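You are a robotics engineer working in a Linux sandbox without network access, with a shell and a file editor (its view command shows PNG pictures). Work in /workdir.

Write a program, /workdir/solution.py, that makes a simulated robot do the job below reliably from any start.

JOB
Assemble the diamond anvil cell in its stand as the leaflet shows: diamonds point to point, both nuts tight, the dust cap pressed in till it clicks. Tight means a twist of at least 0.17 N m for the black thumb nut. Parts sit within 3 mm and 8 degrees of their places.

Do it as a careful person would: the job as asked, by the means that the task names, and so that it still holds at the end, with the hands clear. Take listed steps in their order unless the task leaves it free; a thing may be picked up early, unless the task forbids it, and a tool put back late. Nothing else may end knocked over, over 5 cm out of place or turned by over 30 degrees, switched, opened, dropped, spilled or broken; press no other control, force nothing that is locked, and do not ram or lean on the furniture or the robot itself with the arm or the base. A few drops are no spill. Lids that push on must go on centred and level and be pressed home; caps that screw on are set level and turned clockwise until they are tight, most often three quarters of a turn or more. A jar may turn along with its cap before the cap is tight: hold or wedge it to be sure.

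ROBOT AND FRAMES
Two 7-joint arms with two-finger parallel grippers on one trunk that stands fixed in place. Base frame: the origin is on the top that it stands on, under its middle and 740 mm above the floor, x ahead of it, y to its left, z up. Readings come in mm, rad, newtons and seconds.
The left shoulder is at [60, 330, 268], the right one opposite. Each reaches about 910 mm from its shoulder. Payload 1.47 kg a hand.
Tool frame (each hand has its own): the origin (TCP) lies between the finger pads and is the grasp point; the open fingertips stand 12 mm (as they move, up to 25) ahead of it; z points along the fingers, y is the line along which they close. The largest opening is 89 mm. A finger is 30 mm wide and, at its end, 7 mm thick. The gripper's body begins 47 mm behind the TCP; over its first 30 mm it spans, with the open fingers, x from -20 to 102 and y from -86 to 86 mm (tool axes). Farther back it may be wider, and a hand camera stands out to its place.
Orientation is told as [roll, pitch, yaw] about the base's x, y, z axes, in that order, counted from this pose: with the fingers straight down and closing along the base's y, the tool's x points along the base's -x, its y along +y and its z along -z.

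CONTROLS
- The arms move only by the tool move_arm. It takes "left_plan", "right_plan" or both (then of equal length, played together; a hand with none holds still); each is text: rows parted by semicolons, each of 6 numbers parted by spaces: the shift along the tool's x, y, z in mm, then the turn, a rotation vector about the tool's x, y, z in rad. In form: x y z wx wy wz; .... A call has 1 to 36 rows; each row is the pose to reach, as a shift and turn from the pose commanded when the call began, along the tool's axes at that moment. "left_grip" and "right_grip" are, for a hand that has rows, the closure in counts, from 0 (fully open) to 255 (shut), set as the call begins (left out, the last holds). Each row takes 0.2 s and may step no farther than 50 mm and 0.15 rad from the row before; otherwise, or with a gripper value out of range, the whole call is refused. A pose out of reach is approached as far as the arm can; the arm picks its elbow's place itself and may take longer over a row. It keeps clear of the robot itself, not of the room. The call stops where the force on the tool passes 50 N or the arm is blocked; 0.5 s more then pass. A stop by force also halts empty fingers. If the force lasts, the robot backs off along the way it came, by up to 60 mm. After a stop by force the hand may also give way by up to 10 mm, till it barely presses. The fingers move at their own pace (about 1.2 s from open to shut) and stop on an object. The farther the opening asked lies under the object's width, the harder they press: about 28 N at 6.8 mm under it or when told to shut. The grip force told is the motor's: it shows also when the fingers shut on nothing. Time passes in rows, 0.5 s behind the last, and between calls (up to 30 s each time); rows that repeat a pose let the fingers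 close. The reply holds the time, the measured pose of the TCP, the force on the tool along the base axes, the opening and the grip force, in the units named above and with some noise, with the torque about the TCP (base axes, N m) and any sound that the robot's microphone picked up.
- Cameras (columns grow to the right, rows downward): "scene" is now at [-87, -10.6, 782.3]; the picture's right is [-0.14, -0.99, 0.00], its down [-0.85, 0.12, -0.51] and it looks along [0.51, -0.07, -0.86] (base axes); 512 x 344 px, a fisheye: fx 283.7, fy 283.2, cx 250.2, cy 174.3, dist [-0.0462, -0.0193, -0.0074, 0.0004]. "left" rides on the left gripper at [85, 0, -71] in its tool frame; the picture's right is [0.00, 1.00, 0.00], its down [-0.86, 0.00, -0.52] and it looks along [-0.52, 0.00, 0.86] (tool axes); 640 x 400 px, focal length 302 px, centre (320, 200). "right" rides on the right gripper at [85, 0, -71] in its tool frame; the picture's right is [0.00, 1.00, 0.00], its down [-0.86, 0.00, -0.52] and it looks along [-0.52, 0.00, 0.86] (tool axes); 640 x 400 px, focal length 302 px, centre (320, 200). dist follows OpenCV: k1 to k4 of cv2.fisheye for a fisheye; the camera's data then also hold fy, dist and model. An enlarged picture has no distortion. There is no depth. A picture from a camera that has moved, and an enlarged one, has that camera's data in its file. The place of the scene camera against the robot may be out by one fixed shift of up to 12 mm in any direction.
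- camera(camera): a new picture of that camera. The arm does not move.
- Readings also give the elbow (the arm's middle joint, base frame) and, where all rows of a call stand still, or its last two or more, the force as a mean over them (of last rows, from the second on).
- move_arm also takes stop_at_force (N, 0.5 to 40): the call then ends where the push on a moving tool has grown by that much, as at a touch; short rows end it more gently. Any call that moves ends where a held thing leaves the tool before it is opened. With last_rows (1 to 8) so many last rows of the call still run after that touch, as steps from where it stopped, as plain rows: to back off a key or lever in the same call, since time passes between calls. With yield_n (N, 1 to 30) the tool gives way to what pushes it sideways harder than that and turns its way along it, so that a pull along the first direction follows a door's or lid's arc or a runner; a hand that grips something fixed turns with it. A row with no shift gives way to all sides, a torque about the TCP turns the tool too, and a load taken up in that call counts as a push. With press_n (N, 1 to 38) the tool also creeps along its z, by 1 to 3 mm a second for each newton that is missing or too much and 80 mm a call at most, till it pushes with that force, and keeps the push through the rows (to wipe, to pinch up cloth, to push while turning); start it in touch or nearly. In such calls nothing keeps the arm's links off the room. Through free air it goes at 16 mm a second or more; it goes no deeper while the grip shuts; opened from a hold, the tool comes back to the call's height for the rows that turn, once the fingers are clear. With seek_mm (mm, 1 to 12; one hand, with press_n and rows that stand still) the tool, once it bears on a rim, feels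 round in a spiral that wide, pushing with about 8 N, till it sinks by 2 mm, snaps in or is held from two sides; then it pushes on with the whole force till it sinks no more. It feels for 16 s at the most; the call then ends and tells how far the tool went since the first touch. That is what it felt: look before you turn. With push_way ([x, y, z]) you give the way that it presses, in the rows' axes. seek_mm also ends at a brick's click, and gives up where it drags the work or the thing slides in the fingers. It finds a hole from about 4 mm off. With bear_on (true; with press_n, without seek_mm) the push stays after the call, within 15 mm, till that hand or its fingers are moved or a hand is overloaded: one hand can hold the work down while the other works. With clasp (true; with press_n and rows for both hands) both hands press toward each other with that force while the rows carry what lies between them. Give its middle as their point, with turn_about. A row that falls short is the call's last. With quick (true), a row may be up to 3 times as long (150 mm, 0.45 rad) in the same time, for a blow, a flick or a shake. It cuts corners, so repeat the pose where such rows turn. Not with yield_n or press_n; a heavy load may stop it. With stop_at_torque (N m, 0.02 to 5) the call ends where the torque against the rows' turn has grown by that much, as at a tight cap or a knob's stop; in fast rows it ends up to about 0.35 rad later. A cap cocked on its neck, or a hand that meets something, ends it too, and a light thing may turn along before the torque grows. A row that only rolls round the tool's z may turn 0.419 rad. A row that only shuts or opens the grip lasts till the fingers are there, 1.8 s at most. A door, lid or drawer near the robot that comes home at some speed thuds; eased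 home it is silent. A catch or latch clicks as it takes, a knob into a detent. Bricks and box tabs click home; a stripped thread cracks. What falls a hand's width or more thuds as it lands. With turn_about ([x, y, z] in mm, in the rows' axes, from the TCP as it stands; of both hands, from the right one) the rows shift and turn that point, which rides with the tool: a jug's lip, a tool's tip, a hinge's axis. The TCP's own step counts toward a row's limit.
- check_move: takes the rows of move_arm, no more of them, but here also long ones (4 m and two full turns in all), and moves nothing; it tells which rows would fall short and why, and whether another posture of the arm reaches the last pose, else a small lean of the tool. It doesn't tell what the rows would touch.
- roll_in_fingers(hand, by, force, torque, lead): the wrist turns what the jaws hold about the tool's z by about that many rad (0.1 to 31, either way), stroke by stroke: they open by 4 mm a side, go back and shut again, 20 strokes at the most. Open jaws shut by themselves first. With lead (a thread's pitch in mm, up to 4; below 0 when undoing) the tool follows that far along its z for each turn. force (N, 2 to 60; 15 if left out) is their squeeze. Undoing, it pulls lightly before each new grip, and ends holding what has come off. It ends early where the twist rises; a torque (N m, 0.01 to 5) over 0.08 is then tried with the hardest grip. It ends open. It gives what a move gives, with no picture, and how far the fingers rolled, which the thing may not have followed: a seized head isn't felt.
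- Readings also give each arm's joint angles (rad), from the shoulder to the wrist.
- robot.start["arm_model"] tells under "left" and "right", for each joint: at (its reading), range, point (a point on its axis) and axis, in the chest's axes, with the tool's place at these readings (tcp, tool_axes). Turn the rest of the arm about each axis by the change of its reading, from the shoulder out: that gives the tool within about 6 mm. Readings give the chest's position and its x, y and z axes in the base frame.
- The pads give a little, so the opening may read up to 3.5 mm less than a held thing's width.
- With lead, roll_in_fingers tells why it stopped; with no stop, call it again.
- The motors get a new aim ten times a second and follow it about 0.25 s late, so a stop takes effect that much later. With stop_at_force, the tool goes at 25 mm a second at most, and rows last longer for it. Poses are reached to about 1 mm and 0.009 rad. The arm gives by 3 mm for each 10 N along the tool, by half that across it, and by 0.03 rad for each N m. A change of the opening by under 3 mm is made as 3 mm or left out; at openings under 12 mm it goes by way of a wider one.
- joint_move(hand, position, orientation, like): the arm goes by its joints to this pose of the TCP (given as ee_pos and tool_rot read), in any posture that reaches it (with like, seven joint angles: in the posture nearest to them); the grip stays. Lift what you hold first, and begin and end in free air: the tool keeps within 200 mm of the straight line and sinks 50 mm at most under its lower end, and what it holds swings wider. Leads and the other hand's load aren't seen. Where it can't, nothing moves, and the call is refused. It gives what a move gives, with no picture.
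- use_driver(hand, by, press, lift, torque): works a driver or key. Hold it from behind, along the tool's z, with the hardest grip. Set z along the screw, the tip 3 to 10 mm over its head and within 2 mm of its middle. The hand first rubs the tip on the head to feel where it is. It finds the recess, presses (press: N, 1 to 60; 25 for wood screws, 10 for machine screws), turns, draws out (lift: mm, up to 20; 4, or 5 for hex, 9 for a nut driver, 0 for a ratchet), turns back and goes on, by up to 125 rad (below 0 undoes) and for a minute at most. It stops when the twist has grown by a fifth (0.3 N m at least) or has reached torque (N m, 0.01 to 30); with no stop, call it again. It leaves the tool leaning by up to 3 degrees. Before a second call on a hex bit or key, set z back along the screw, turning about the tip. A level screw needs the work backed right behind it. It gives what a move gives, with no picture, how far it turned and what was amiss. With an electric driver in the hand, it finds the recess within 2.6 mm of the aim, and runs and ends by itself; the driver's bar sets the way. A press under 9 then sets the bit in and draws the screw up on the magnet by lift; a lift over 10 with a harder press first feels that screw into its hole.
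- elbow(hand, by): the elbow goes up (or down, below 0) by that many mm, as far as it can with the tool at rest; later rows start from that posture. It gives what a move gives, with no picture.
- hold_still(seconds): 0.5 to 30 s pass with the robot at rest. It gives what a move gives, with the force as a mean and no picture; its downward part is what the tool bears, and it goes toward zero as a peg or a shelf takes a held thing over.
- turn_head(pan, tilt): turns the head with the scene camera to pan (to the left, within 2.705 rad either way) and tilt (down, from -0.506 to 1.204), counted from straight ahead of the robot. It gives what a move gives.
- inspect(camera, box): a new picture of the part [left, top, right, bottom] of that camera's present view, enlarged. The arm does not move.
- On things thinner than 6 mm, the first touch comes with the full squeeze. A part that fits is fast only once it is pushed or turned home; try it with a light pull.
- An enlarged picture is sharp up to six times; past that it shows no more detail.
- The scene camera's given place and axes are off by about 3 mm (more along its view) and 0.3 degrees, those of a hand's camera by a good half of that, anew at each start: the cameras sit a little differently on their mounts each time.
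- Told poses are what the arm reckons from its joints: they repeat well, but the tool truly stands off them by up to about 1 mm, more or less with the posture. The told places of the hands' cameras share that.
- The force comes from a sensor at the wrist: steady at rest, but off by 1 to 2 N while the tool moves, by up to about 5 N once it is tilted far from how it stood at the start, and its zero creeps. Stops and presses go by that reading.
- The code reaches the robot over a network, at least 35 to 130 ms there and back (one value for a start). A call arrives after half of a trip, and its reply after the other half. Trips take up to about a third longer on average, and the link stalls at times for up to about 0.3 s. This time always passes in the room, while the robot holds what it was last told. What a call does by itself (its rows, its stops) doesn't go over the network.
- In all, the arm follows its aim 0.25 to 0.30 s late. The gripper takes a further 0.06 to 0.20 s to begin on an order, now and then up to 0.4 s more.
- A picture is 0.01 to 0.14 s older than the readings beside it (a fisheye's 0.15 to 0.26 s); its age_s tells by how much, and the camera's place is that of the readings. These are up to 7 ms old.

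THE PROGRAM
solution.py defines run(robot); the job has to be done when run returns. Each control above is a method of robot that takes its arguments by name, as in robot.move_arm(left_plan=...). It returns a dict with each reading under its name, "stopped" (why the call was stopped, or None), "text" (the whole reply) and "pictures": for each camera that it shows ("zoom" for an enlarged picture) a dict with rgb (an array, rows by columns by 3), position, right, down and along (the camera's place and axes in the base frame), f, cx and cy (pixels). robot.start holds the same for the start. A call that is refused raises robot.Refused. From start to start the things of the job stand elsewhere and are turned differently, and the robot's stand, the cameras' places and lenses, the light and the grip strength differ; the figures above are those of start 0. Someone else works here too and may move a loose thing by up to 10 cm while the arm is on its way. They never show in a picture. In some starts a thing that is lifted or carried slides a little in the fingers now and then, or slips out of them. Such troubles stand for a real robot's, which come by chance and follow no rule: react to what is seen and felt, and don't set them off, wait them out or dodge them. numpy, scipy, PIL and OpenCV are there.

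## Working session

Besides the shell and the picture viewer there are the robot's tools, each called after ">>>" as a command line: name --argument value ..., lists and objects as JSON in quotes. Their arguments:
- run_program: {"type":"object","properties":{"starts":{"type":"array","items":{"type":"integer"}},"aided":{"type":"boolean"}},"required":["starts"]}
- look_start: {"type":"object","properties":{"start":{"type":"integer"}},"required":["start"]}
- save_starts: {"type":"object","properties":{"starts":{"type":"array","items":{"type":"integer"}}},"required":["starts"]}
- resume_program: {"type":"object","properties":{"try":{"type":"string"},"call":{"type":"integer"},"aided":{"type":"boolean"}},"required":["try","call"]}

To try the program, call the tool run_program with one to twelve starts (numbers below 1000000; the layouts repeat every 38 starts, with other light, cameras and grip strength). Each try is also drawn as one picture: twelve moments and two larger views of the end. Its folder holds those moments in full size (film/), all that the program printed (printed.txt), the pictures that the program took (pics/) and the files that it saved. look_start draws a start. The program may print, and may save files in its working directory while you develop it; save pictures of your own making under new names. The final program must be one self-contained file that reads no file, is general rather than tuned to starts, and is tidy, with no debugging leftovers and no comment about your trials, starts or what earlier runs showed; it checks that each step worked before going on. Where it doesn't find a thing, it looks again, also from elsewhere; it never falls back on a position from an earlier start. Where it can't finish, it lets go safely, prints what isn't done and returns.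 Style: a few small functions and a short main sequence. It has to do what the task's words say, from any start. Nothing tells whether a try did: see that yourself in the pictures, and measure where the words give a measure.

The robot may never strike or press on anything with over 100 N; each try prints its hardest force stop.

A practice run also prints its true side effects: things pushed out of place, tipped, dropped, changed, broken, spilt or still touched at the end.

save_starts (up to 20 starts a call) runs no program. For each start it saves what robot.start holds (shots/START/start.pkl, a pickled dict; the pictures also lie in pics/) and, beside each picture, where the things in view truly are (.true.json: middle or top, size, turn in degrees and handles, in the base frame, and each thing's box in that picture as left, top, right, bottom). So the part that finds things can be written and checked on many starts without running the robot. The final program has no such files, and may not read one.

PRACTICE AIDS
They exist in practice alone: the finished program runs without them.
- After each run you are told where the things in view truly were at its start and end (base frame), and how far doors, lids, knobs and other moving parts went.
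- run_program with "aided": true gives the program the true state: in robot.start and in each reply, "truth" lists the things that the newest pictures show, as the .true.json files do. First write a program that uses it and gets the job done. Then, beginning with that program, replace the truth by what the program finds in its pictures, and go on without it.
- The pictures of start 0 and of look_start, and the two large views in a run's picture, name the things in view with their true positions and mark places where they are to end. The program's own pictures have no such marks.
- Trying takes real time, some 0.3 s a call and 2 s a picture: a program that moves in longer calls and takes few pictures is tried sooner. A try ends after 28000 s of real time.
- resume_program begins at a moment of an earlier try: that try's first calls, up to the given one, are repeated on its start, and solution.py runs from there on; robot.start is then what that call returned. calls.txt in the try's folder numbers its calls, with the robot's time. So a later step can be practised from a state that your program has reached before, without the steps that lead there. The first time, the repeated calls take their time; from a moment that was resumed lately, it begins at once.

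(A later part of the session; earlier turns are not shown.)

```bash
cd /workdir && ls && cat mk.sh && cat src/a_head.py src/b_solid.py src/c_models.py
```

```text
__pycache__
data.py
dev.py
devlib.py
dims.pkl
dims.py
fix.pkl
lib0.py
mk.sh
mont.py
mounts.pkl
pics
poses.pkl
runs
shots
solution.py
src
start0
t1.pkl
t1.py
t10.py
t11.py
t12.py
t13.py
t2.py
t3.py
t4.py
t5.py
t6.py
t7.py
t8.py
t9.py
tr.py
v
x1.py
x2.py
x3.py
#!/bin/bash
# usage: mk.sh [extra files]: core sources + extras -> solution.py
cd /workdir; cat src/[a-e]_*.py "$@" > solution.py; python3 -m py_compile solution.py
"""Assemble the diamond anvil cell in its loading stand, in the leaflet's order.

Every thing is found by fitting a model of its edges to pictures from the hand cameras.
Lengths are in mm, angles in rad; a pose is a 4 x 4 matrix in the base frame.
"""
import copy
from collections import Counter, namedtuple
from itertools import product

import cv2
import numpy as np
from scipy import ndimage
from scipy.spatial.transform import Rotation

PI = np.pi
UP = np.array([0.0, 0.0, 1.0])
SIDES, CORNERS = (1, -1), ((1, 1), (1, -1), (-1, 1), (-1, -1))
inv, norm = np.linalg.inv, np.linalg.norm


class Trouble(Exception):
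    """A step did not work out as planned."""


# ---------------------------------------------------------------- geometry

def pose(at=(0, 0, 0), turn=(0, 0, 0)):
    """The pose with this origin and this rotation vector."""
    T = np.eye(4)
    T[:3, :3] = Rotation.from_rotvec(turn).as_matrix()
    T[:3, 3] = at
    return T


def spin(angle):
    return pose(turn=(0, 0, angle))


def shifted(T, by):
    return pose(by) @ T


def moved_to(T, at):
    return shifted(T, np.asarray(at) - T[:3, 3])


def along(T, by):
    return T @ pose((0, 0, by))


def apply(T, points):
    return np.asarray(points) @ T[:3, :3].T + T[:3, 3]


def rotvec(T):
    return Rotation.from_matrix(T[:3, :3]).as_rotvec()


def unit(v):
    return v / np.maximum(np.linalg.norm(v, axis=-1, keepdims=True), 1e-9)


def wrap(angle, period=2 * PI):
    return (angle + period / 2) % period - period / 2


def heading(v):
    return np.arctan2(v[1], v[0])


def tilt(T):
    return np.arccos(np.clip(T[2, 2], -1, 1))


def apart(a, b):
    """Level distance between two points."""
    return np.hypot(a[0] - b[0], a[1] - b[1])


def leaning(angle, toward):
    """The rotation that leans the z axis by an angle toward a heading."""
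    return pose(turn=angle * np.array([-np.sin(toward), np.cos(toward), 0]))


def leanings(angles, spacing):
    """Rotations that spread the z axis evenly over the cones of these angles."""
    return [leaning(a, h) for a in angles
            for h in np.linspace(0, 2 * PI, max(1, round(2 * PI * np.sin(a) / spacing)), endpoint=False)]


def grid(centre, half, cell):
    """Points on the level plane through centre; rows run along x, columns along y."""
    n = round(half / cell)
    return np.moveaxis(np.mgrid[-n:n + 1, -n:n + 1, :1][..., 0], 0, -1) * cell + centre


def disc(radius):
    return (np.hypot(*np.mgrid[-radius:radius + 1, -radius:radius + 1]) < radius + 0.5).astype(np.uint8)


FLIP = pose(turn=(0, PI, 0))


# ---------------------------------------------------------------- shapes

ALONG = (np.arange(8) + 0.5) / 8


def line(a, b, piece=12):
    """A straight edge as pieces of eight points each."""
    n = int(np.ceil(norm(np.subtract(b, a)) / piece - 0.25)) or 1
    return np.add(a, ((np.arange(n)[:, None] + ALONG) / n)[..., None] * np.subtract(b, a))


def circle(x, y, z, r):
    n = 16 if r > 6.2 else 8
    a = (np.arange(n)[:, None] + ALONG) * 2 * PI / n
    return np.stack([x + r * np.cos(a), y + r * np.sin(a), z + 0 * a], -1)


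def rectangle(x, y, z, dx, dy):
    c = [(x - dx, y - dy, z), (x + dx, y - dy, z), (x + dx, y + dy, z), (x - dx, y + dy, z)]
    return np.concatenate([line(c[i - 1], c[i]) for i in range(4)])


class Solid:
    """Turned pieces (x, y, outline of r and z), blocks (x, y, half x, half y, foot, top) and marks on them."""

    def __init__(self, turned=(), blocks=(), marks=()):
        self.turned = [(x, y, np.array(o, float)) for x, y, o in turned]
        self.blocks = list(blocks)
        edges = list(marks) + [circle(x, y, z, r) for x, y, o in self.turned for r, z in o if r > 0]
        edges += [rectangle(x, y, top, dx, dy) for x, y, dx, dy, _, top in blocks]
        self.creases = np.concatenate(edges)
        self.pieces = [np.concatenate([circle(x, y, z, r)[:, 0] for r, z in o]) for x, y, o in self.turned]
        self.pieces += [np.array([(x + s * dx, y + t * dy, z) for s, t in CORNERS for z in ends])
                        for x, y, dx, dy, *ends in blocks]
        self.face = self.blocks[0][5] if blocks else 0
        self.sections = [self.section(o) for _, _, o in self.turned]

    @staticmethod
    def section(outline):
        """The filled outline on a grid of 0.1 mm, a little shrunk, and the height of its first row."""
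        foot = outline[:, 1].min() - 0.5
        cells = np.round((outline - (0, foot)) * 10).astype(np.int32)
        grid = cv2.fillPoly(np.zeros(cells.max(0)[::-1] + 5, np.uint8), [cells], 1)
        return cv2.erode(grid, np.ones((5, 5), np.uint8)) > 0, foot

    def contains(self, p):
        hit = np.zeros(p.shape[:-1], bool)
        for (x, y, _), (grid, foot) in zip(self.turned, self.sections):
            r = np.minimum(np.hypot(p[..., 0] - x, p[..., 1] - y) * 10 + 0.5, grid.shape[1] - 1)
            hit |= grid[np.clip((p[..., 2] - foot) * 10 + 0.5, 0, len(grid) - 1).astype(int), r.astype(int)]
        for x, y, dx, dy, foot, top in self.blocks:
            hit |= (abs(p - (x, y, (foot + top) / 2)) < (dx - 0.15, dy - 0.15, (top - foot) / 2 - 0.15)).all(-1)
        return hit

    def hides(self, points, eye, depths=np.geomspace(0.4, 30, 16)):
        return self.contains(points[:, None] + depths[:, None] * unit(eye - points)[:, None]).any(1)

    def edges(self, eye):
        """The pieces of edge that show from a point of view."""
        edges = [self.creases]
        for x, y, outline in self.turned:
            for (r, top), (r2, foot) in zip(outline, outline[1:]):
                if r == r2 and top - foot > 3:
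                    half = np.arccos(min(1, r / max(apart(eye, (x, y)), 1e-6)))
                    for a in heading(eye - (x, y, 0)) + np.array([half, -half]):
                        at = (x + r * np.cos(a), y + r * np.sin(a))
                        edges.append(line((*at, foot), (*at, top), 6))
        edges = np.concatenate(edges)
        return edges[~self.hides(edges[:, [1, 6]].reshape(-1, 3), eye).reshape(-1, 2).any(1)]



class Thing:
    """A solid at a pose."""

    def __init__(self, solid, T):
        self.solid, self.pose = solid, T

    @property
    def at(self):
        return self.pose[:3, 3]

    def pieces(self, grown=0):
        return [apply(self.pose, p + grown * unit(p - p.mean(0))) for p in self.solid.pieces]

    def points(self, grown=0):
        return np.concatenate(self.pieces(grown))


def turned(*outline, marks=()):
    return Solid([(0, 0, outline)], marks=marks)


def post(x, y, r, top, foot=8):
    return x, y, [(0, top), (r, top), (r, foot), (0, foot)]


def mirrored(*upper):
    """An outline whose lower half mirrors this upper half."""
    return [*upper, *[(r, -z) for r, z in upper[::-1]]]


STUD_X, PIN_XY = 34, 16.5
PIN_HOLES = [circle(s * PIN_XY, s * PIN_XY, 12, 4.3) for s in SIDES]
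GUIDES = Solid([], [*[(s * 51, 0, 3, 16, 19, 25) for s in SIDES], *[(s * 35, t * 30, 7, 3, 19, 25) for s, t in CORNERS]],
               [*[line((s * 45.5, -16, 22.5), (s * 45.5, 16, 22.5)) for s in SIDES],
                *[line((s * 28, t * 24.5, 22.5), (s * 42, t * 24.5, 22.5)) for s, t in CORNERS]])
STAND = Solid([], [(0, 0, 69.5, 49.5, 0, 18), *GUIDES.blocks])
STUDDED = Solid([(s * STUD_X, 0, [(0, 76.3), (2, 76.3), (2.9, 75.3), (2.9, 12), (0, 12)]) for s in SIDES],
                [(0, 0, 45, 24, 0, 12)], [circle(0, 0, 12, 11.3), *PIN_HOLES])
DRILLED = Solid([], [(0, 0, 45, 24, 0, 12)],
                [circle(0, 0, 12, 4.85), *[circle(s * STUD_X, 0, 12, 3.65) for s in SIDES], *PIN_HOLES])
ROCKER = turned((0, 3), (8.35, 3), (8.35, 5.3), (9, 6), (11, 6), (11, -4.8), (9.8, -6), (0, -6))
ANVIL = turned(*mirrored((0, 7), (7, 7), (8, 6)), marks=[circle(0, 0, 7.05, 5.85)])
GASKET = turned(*mirrored((0, 0.1), (3.5, 0.1), (3.5, 1.9), (8.35, 1.9), (8.35, 5.8), (9.55, 7.1), (11.7, 7.1), (12, 6.6)))
SPRING = turned(*mirrored((3.45, 3.5), (4.35, 4.5), (7.8, 4.5)), marks=[circle(0, 0, s * 1.5, 7.8) for s in SIDES])
NUT = turned((3.35, 6.4), (4.35, 7.5), (12.2, 7.5), (12.5, 7), (12.5, -2.2), (12.2, -2.7), (7, -2.7), (7, -7.5),
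             (4.35, -7.5), (3.35, -6.4))
CAP = turned((0, 9.3), (7.5, 9.3), (9, 7.8), (9, -3.3), (4.7, -3.3), (4.7, -8.2), (3.7, -9.3), (0, -9.3))
PIN = turned(*mirrored((0, 30), (2.7, 30), (4, 28)))

PIN_HOLDERS, CAP_CUP = [(64, 72), (64, 24)], (-48, -72)
ANVIL_BOARD = Solid([*[post(x, y, 7.3, 22) for x, y in PIN_HOLDERS], post(*CAP_CUP, 9, 16), post(8, 24, 9, 12),
                     *[post(x, y, 2.5, 16) for x in (8, 64) for y in (-24, -72)]], [(0, 0, 100, 100, 0, 8)])
PLATEN_BOARD = Solid([], [(0, 0, 100, 65, 0, 8)])
BASKET = Solid([], [(0, 0, 150, 115, 0, 90)])
LEAFLET_RIM = Solid(marks=[line((0, -210, 0), (0, 210, 0)), *[line((0, s * 210, 0), (110, s * 210, 180)) for s in SIDES]])
LEAFLET = Solid([], [(x, 0, 10, 220, 0, 1.6 * x + 25) for x in range(0, 200, 20)])
CART = Solid([], [(0, -330, 450, 150, 0, 115), (0, -165, 450, 17, 0, 1)])
ROBOT = Solid([*[post(60, s * 330, r, top, 0) for s in SIDES for r, top in ((64, 12), (46, 330))], post(0, 0, 55, 700, 0)])

# width: between the fingers; band: the stretch of its axis that they can grip; bite: how much of that is free at its seat;
# run: how far it slides to its seat; steady: the tilt from which it drops back upright; colours: see tints().
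Kind = namedtuple("Kind", "name width band bite run steady colours")
GOLD, STEEL = (0.17, -0.45, 0.3), (0.02, 0.06, -0.7)
KINDS = {
    STUDDED: Kind("studded platen", 48, (0, 12), 7, 6, 0, []),
    DRILLED: Kind("drilled platen", 48, (0, 12), 9, 31, 0, []),
    ROCKER: Kind("brass rocker", 22, (-4.8, 6), 6, 4, 0.6, [(0.27, -0.74, -0.2)]),
    ANVIL: Kind("diamond anvil", 16, (-6, 6), 6, 5, 0.5, [STEEL, GOLD]),
    GASKET: Kind("copper gasket", 24, (-6.6, 6.6), 9, 7, 0.6, [(0.65, -0.57, -0.45)]),
    PIN: Kind("guide pin", 8, (-28, 28), 10, 9, 0, []),
    SPRING: Kind("spring stack", 15.6, (-4.5, 4.5), 6.5, 19, 0.6, [(-0.17, 0.36, -0.9)]),
    NUT: Kind("thumb nut", 25, (-2.2, 7), 8, 2, 0.4, [(0.04, 0.06, -1.15)]),
    CAP: Kind("dust cap", 18, (-3.3, 7.8), 7, 6, 0.18, [(1.0, -0.08, -0.2)]),
}
PLATENS, EITHER_WAY_UP = (STUDDED, DRILLED), (GASKET, SPRING, PIN)

# The leaflet's steps: each part and its seat in the stand's frame.
STEPS = [
    Thing(STUDDED, pose((0, 0, 19))),
    Thing(ROCKER, pose((0, 0, 33))),
    Thing(ANVIL, pose((0, 0, 43))),
    Thing(GASKET, pose((0, 0, 52))),
    Thing(ANVIL, pose((0, 0, 61)) @ FLIP),
    *[Thing(PIN, pose((s * PIN_XY, s * PIN_XY, 52))) for s in SIDES],
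    Thing(DRILLED, pose((0, 0, 65))),
    *[Thing(SPRING, pose((s * STUD_X, 0, 81.5))) for s in SIDES],
    *[Thing(NUT, pose((s * STUD_X, 0, 93.5))) for s in SIDES],
    Thing(CAP, pose((0, 0, 80.3))),
]
```

```bash
cd /workdir && cat src/d_vision.py src/e_arm.py
```

```text
# ---------------------------------------------------------------- seeing

class View:
    """A picture, with the pose of its camera and the things that stand in its way."""

    def __init__(self, picture, mount, white):
        self.rgb, self.white = picture["rgb"].astype(np.float32), white
        self.f, self.middle = picture["f"], np.array([picture["cx"], picture["cy"]]) - 0.5
        self.told = pose(picture["position"])
        self.told[:3, :3] = Rotation.from_matrix(np.transpose([picture[k] for k in ("right", "down", "along")])).as_matrix()
        self.camera = self.told @ mount
        self.blockers = []
        self.clear = np.pad(np.ones(np.subtract(self.rgb.shape[:2], 8), np.uint8), 4)

    def project(self, points):
        p = apply(inv(self.camera), points)
        return self.middle + self.f * p[..., :2] / np.maximum(p[..., 2:], 1)

    def sample(self, pixels, image=None):
        flat = pixels.reshape(len(pixels), -1, 2).astype(np.float32)
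        found = cv2.remap(self.rgb if image is None else image, flat, None, cv2.INTER_LINEAR,
                          borderMode=cv2.BORDER_REPLICATE)
        return found.reshape(*pixels.shape[:-1], *found.shape[2:])

    def outline(self, points):
        """The pixels that the hull of these points takes up."""
        hull = cv2.convexHull(self.project(points).clip(-3e4, 3e4).round().astype(np.int32))
        return cv2.fillConvexPoly(np.zeros_like(self.clear), hull, 1) > 0

    def without(self, things, grown=3):
        """The same view with these things masked out."""
        view = copy.copy(self)
        for piece in [p for thing in things for p in thing.pieces(grown)]:
            view.clear = view.clear * ~self.outline(piece)
        return view

    def covers(self, points):
        pixels = self.project(points).clip(0, np.subtract(self.clear.shape[::-1], 1)).astype(int)
        return self.clear[pixels[..., 1], pixels[..., 0]] > 0

    def shows(self, points):
        """Which of these points lie in the picture, with nothing known in front of them."""
        seen = self.covers(points)
        for thing in self.blockers:
            back = inv(thing.pose)
            seen &= ~thing.solid.hides(apply(back, points), apply(back, self.camera[:3, 3]), np.r_[1:20:2, 20:100:5])
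        return seen

    def edges(self, solid, T):
        """The solid's visible pieces of edge, in its own frame."""
        edges = solid.edges(apply(inv(T), self.camera[:3, 3]))
        return edges[self.shows(apply(T, edges[:, [0, 7]].reshape(-1, 3))).reshape(-1, 2).all(1)]

    def plan(self, centre, half, cell):
        """The picture as it falls on a level grid, and which of the grid's points it covers."""
        points, blur = grid(centre, half, cell), 0.4 * cell * self.f / norm(self.camera[:3, 3] - centre)
        return self.sample(self.project(points), cv2.GaussianBlur(self.rgb, (0, 0), blur)), self.covers(points)

    def tints(self):
        """Redness, blueness and lightness of each pixel, against the table's colour."""
        r, g, b = np.moveaxis(np.log(cv2.GaussianBlur(self.rgb, (0, 0), 0.8) / self.white + 0.08), -1, 0)
        return np.stack([r - g, b - g, (r + g + b) / 3], -1)


def edge_maps(image, seen):
    """How plainly an edge runs across each of eight directions at each pixel, below 0 where there is none."""
    image = cv2.GaussianBlur(np.log(image + 15), (0, 0), 0.7)
    down, across = np.gradient(image, axis=(0, 1))
    slopes = [norm(down * np.cos(a) + across * np.sin(a), axis=-1) for a in np.arange(8) * PI / 8]
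    maps = [np.maximum(slopes[k] - slopes[k - 4], 0) for k in range(8)]
    return np.array([(m / (m + 0.06) - 0.25) * seen for m in maps], np.float32)


def search(solid, views, turns, centre, reach, rises, cell):
    """For each rotation the place near centre where the solid's edges match best, best first."""
    n, middle = round(reach / cell), centre + solid.face * UP
    half = reach + 1.5 * norm(solid.creases, axis=-1).max() + 2 * max(np.abs(rises))
    maps = [edge_maps(*view.plan(middle, half, cell)) for view in views]
    size, found = maps[0].shape[1], []
    for turn in turns:
        T, total = moved_to(turn, centre), 0
        for view, m in zip(views, maps):
            eye = view.camera[:3, 3] - middle
            points = apply(T, solid.edges(apply(inv(T), eye + middle))[:, 1::2]) - middle
            flat = (eye + (points - eye) * eye[2] / (eye[2] - points[..., 2:]))[..., :2] / cell
            steady = abs(points[..., 2]) * reach < 2 * cell * eye[2]
            run = np.gradient(flat, axis=1)[steady]
            way = np.round(np.arctan2(run[:, 0], -run[:, 1]) * 8 / PI).astype(int) % 8
            slides = np.round(np.outer(rises, -eye[:2] / eye[2]) / cell).astype(int)
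            k = n + np.abs(slides).max()
            at = np.clip(np.round(flat[steady]).astype(int) + size // 2 - k, 0, size - 2 * k - 1)
            windows = np.lib.stride_tricks.sliding_window_view(m, (2 * k + 1,) * 2, (1, 2))
            score = np.tensordot(norm(run, axis=1).astype(np.float32) * cell, windows[way, at[:, 0], at[:, 1]], 1)
            total = total + np.array([score[a:a + 2 * n + 1, b:b + 2 * n + 1] for a, b in slides + k - n])
        z, x, y = np.unravel_index(total.argmax(), total.shape)
        found.append((total.max(), shifted(T, ((x - n) * cell, (y - n) * cell, rises[z]))))
    return [T for _, T in sorted(found, key=lambda f: -f[0])]


def match_edges(view, points, slack):
    """Look across each piece of edge for the real one: its normal, how far off it lies (px) and how plain it is."""
    pixels = view.project(points)
    scale = view.f / norm(points.mean((0, 1)) - view.camera[:3, 3])
    normals = unit(np.gradient(pixels, axis=1))[..., ::-1] * (1, -1)
    steps = np.arange(-np.ceil(5 * slack * scale) - 8, np.ceil(5 * slack * scale) + 9) / 2
    colours = view.sample(pixels[:, :, None] + steps[:, None] * normals[:, :, None]).mean(1)
    width = max(1.6, 0.5 * slack * scale)
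    slope = norm(ndimage.gaussian_filter1d(colours, width, axis=1, order=1, mode="nearest"), axis=-1) * (width + 2)
    contrast = slope / (ndimage.gaussian_filter1d(colours.mean(-1), 2 * width, axis=1, mode="nearest") + 15)
    plain = (contrast ** 2 / (contrast ** 2 + 0.05 ** 2))[:, 1:-1]
    left, mid, right = slope[:, :-2], slope[:, 1:-1], slope[:, 2:]
    offsets = steps[1:-1] + 0.25 * (right - left) / np.maximum(2 * mid - left - right, 1e-6)
    merit = (mid > left) & (mid >= right)
    merit = merit * plain * np.exp(-0.5 * (offsets / max(slack * scale, 0.9)) ** 2)
    best = merit.argmax(1)[:, None]
    merit, offsets = np.take_along_axis(merit, best, 1)[:, 0], np.take_along_axis(offsets, best, 1)[:, 0]
    return normals[:, 3:5].mean(1), np.where(merit > 0, offsets, 0), merit, norm(pixels[:, 7] - pixels[:, 0], axis=1) / scale


def nudged(T, step):
    """A pose shifted by step[:3] and turned about its own origin by step[3:], along the base's axes."""
    return moved_to(pose(turn=step[3:]) @ T, T[:3, 3] + step[:3])


def edge_equations(view, solid, T, slack):
    """Weighted linear equations for a nudge of the solid and of the camera, and the edges' merits and lengths."""
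    points = apply(T, view.edges(solid, T))
    if len(points) < 3:
        return np.zeros((0, 13)), np.zeros(0), np.zeros(0)
    normals, offsets, merit, lengths = match_edges(view, points, slack)
    mid = points[:, 3:5].mean(1)
    p = apply(inv(view.camera), mid)
    own = view.f / p[:, 2:] * np.c_[normals, -(normals * p[:, :2]).sum(1) / p[:, 2]]
    pull = own @ view.camera[:3, :3].T
    rows = np.c_[pull, np.cross(mid - T[:3, 3], pull), -own, -np.cross(p, own), offsets]
    return rows * (np.sqrt(merit) * p[:, 2] / view.f / max(slack, 0.1))[:, None], merit, lengths


Match = namedtuple("Match", "solid pose score share")
LOOSE, LEVEL = (5, 5, 5, 0.5, 0.5, 0.5), (20, 20, 0.005, 1e-5, 1e-5, 0.2)


def fit(solid, views, T, slack=0.8, free=LOOSE):
    """Draw a pose onto the pictures' edges, from about slack away; free is how far it may shift and turn."""
    moved, stiff = np.zeros(6), np.diag(1 / np.square(free))
    for s in [*np.geomspace(slack, 0.15, 7), 0.12, 0.12]:
        rows, merit, lengths = map(np.concatenate, zip(*[edge_equations(v, solid, T, s) for v in views]))
        step = np.linalg.solve(rows[:, :6].T @ rows[:, :6] + stiff, rows[:, :6].T @ rows[:, 12] - stiff @ moved)
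        T, moved = nudged(T, step), moved + step
    return Match(solid, T, (merit - 0.35) @ lengths, merit @ lengths / max(lengths.sum(), 1))


def best(matches):
    return max(matches, key=lambda match: match.score, default=None)


def fit_mount(views, T):
    """Where a camera truly sits on its hand, from views of the stand from all round."""
    moved, stiff = np.zeros(12), np.diag(1 / np.square([*LEVEL, 3, 3, 3, 0.005, 0.005, 0.005]))
    for slack in [*np.geomspace(3, 0.15, 14), 0.12, 0.12]:
        rows, merit, lengths = map(np.concatenate, zip(*[edge_equations(v, GUIDES, T, slack) for v in views]))
        step = np.linalg.solve(rows[:, :12].T @ rows[:, :12] + stiff, rows[:, :12].T @ rows[:, 12] - stiff @ moved)
        T, moved = nudged(T, step[:6]), moved + step
        for view in views:
            view.camera = view.told @ pose(moved[6:9], moved[9:])
    if merit @ lengths < 0.6 * lengths.sum():
        raise Trouble("the pictures of the stand do not agree")
    return pose(moved[6:9], moved[9:])


def find_level(solid, views, centre, reach, swing):
    """A large thing that stands on the table within reach of centre, turned by up to swing either way."""
    coarse = search(solid, views, map(spin, np.arange(-swing, swing, 0.03)), np.array([*centre, 0.0]), reach, [0], 4)
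    finer = [search(solid, views, [T @ spin(a) for a in (-0.02, 0, 0.02)], T[:3, 3], 40, [0], 2.5)[0] for T in coarse[:3]]
    return best(fit(solid, views, T, 2.5, LEVEL) for T in finer)


def unlike(tints, colours):
    """Squared distance of tints from the nearest of some colours, in units of their usual spread."""
    return np.min([(((tints - colour) / (0.1, 0.1, 0.3)) ** 2).sum(-1) for colour in colours], 0)


def blots(view, things, colours):
    """For each pixel, how surely it has one of these colours instead of that of the known thing or table there."""
    tints = view.tints()
    expected = np.zeros_like(tints)
    for piece in sorted([p for thing in things for p in thing.pieces()], key=lambda p: p[:, 2].max()):
        inside = view.outline(piece) & (view.clear > 0)
        if inside.any():
            expected[inside] = np.median(tints[inside], 0)
    return np.clip(np.sqrt(unlike(tints, [expected])) - np.sqrt(unlike(tints, colours)), 0, 2).astype(np.float32) / 2


def convincing(match, views):
    """Whether most of a part's edges were found, with its own colour between them."""
    colours, core = KINDS[match.solid].colours, Thing(match.solid, match.pose).points(-1.5)
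    if not colours:
        return match.share > 0.55
    return match.share > 0.4 and np.mean(np.concatenate([unlike(v.tints()[v.outline(core)], colours) for v in views]) < 8) > 0.5


def attitudes(solid):
    """The rotations in which a loose part may be found."""
    if solid in PLATENS:
        return [spin(a) for a in np.arange(0, PI, 0.06)]
    return leanings(np.linspace(0, PI / 2, 7) if solid in EITHER_WAY_UP else np.linspace(0, PI, 13), 0.26)


def sharpen(solid, views, T, lean, reach):
    """The best match close to a pose, leaning from it by up to so much."""
    turns = [turn @ T for turn in leanings(np.linspace(0, lean, 5), lean / 4)]
    found = search(solid, views, turns, T[:3, 3], reach, np.linspace(-reach, reach, 11), reach / 8)
    return best(fit(solid, views, T, reach / 6) for T in found[:4])


def find_part(solid, views, centre, reach):
    """The likeliest pose of a part within reach of a point."""
    if solid in (*PLATENS, PIN):
        return sharpen(solid, views, search(solid, views, attitudes(solid), centre, reach, range(-9, 10, 2), 1.5)[0], 0.32, 7)
    found = search(solid, views, attitudes(solid), centre, reach, range(-9, 10), 0.5)
    rough = best(fit(solid, views, T, 0.6) for T in found[:6])
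    end_for_end = along(rough.pose, sum(KINDS[solid].band)) @ FLIP
    return best([rough, *[sharpen(solid, views, T, 0.16, 2) for T in (rough.pose, end_for_end)]])


# ---------------------------------------------------------------- the arms

DOWN = pose(turn=(0, PI, 0))
LENS = np.array([85.0, 0, -71])


def tool(at, yaw, pitch=0):
    """A pose of the tool with its fingers down; a positive pitch swings the camera's side up."""
    return pose(at) @ spin(yaw) @ pose(turn=(0, pitch, 0)) @ DOWN


def lean_and_yaw(T):
    """A tool's rotation as a turn about the vertical, followed by a lean (a level rotation vector)."""
    upright = T @ DOWN
    lean = leaning(tilt(upright), heading(upright[:3, 2]))
    return rotvec(lean), heading((inv(lean) @ upright)[:3, 0])


def along(T, by):
    return T @ pose((0, 0, by))


def tip(opening):
    """How far the fingertips stand ahead of the TCP."""
    return np.interp(opening, (0, 12, 26, 33, 47, 61, 75, 89), (24.6, 25.5, 25.5, 24.9, 23.5, 21.2, 17.3, 12.5))


class Arm:
    def __init__(self, robot, name):
        self.robot, self.name = robot, name
        self.side = 1 if name == "left" else -1
        self.shoulder = np.array([60, 330 * self.side, 268])
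        self.mount = np.eye(4)
        self.read(robot.start)
        self.first_view, self.first_pose = View(robot.start["pictures"][name], self.mount), self.pose

    def read(self, reply):
        self.reply = reply
        self.pose = pose(reply[self.name + "_ee_pos"], Rotation.from_euler("xyz", reply[self.name + "_tool_rot"]).as_rotvec()) @ DOWN
        self.aim = self.pose
        self.opening = reply[self.name + "_gripper_width"]
        self.wrist = self.side * reply[self.name + "_joint angles"][6]
        return reply

    def outward(self, point):
        """The yaw in the middle of the wrist's range, with the hand over this point."""
        return heading(point - self.shoulder) + PI

    def rows(self, poses):
        steps = [inv(self.aim) @ T for T in poses]
        return {self.name + "_plan": "; ".join(" ".join(f"{v:.4f}" for v in (*S[:3, 3], *rotvec(S))) for S in steps)}

    def play(self, poses, opening=None, **options):
        """One call of move_arm. The aim is kept by reckoning, since the pose that is read jitters about it."""
        if opening is not None:
            options[self.name + "_grip"] = round(255 * (1 - np.clip(opening / 88.7, 0, 1)))
        trust = max(0.3, 1 - 60 / (60 + norm(poses[-1][:3, 3] - self.aim[:3, 3])))
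        reply = self.read(self.robot.move_arm(**self.rows(poses), **options))
        off = inv(poses[-1]) @ self.pose
        if not reply["stopped"] and "press_n" not in options and norm(off[:3, 3]) < 2.5 and norm(rotvec(off)) < 0.03:
            self.aim = poses[-1] @ pose(trust * off[:3, 3], trust * rotvec(off))
        return reply

    def path(self, goals, stride, turn):
        """Poses that lead through the goals in short steps, with the wrist kept inside its range."""
        lean, yaw = lean_and_yaw(self.aim)
        at, poses = self.aim[:3, 3], []
        yaw += 2 * PI * round((self.wrist + self.outward(at) - yaw) / (2 * PI))
        for goal in goals:
            (new_lean, new_yaw), to = lean_and_yaw(goal), goal[:3, 3]
            new_yaw = self.outward(to) + wrap(new_yaw - self.outward(to))
            n = int(max(norm(to - at) / stride, np.hypot(norm(new_lean - lean), new_yaw - yaw) / turn)) + 1
            poses += [pose(at + k * (to - at), lean + k * (new_lean - lean)) @ spin(yaw + k * (new_yaw - yaw)) @ DOWN
                      for k in np.arange(1, n + 1) / n]
            at, lean, yaw = to, new_lean, new_yaw
        return poses

    def go(self, *goals, stride=40, opening=None):
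        poses = self.path(goals, stride, 0.13)
        poses.append(poses[-1])
        for first in range(0, len(poses), 22):
            if self.play(poses[first:first + 22], opening)["stopped"]:
                raise Trouble(f"the {self.name} arm was stopped: {self.reply['stopped']}")

    def can(self, *goals):
        return "fall short" not in self.robot.check_move(**self.rows(self.path(goals, 150, 0.8)))["text"]

    def feel(self, goal, force, **options):
        """Go toward a pose till something pushes back. Tells whether something did."""
        return bool(self.play(self.path([goal], 4, 0.05)[:36], stop_at_force=force, **options)["stopped"])

    def grip(self, opening):
        self.play([self.aim], opening)

    def view(self, centre=None, half=None):
        """A picture from the hand's camera: the whole, or an enlarged part that spans half to each side of a point."""
        if centre is None:
            return View(self.robot.camera(camera=self.name)["pictures"][self.name], self.mount)
        ball = apply(self.first_pose @ inv(self.pose), centre) + half * np.r_[np.eye(3), -np.eye(3)] @ self.first_view.camera[:3, :3].T
        pixels = np.clip(self.first_view.project(ball), 0, self.first_view.rgb.shape[1::-1])
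        box = [*pixels.min(0), *pixels.max(0)]
        return View(self.robot.inspect(camera=self.name, box=[int(v) for v in box])["pictures"]["zoom"], self.mount)


def viewpoint(point, distance, yaw, slant, pitch=0):
    """The tool's pose from which its camera sees a point at a slant from the fingers' direction."""
    T = tool((0, 0, 0), yaw, pitch)
    return moved_to(T, point - apply(T, LENS + distance * np.array([-np.sin(slant), 0, np.cos(slant)])))
```

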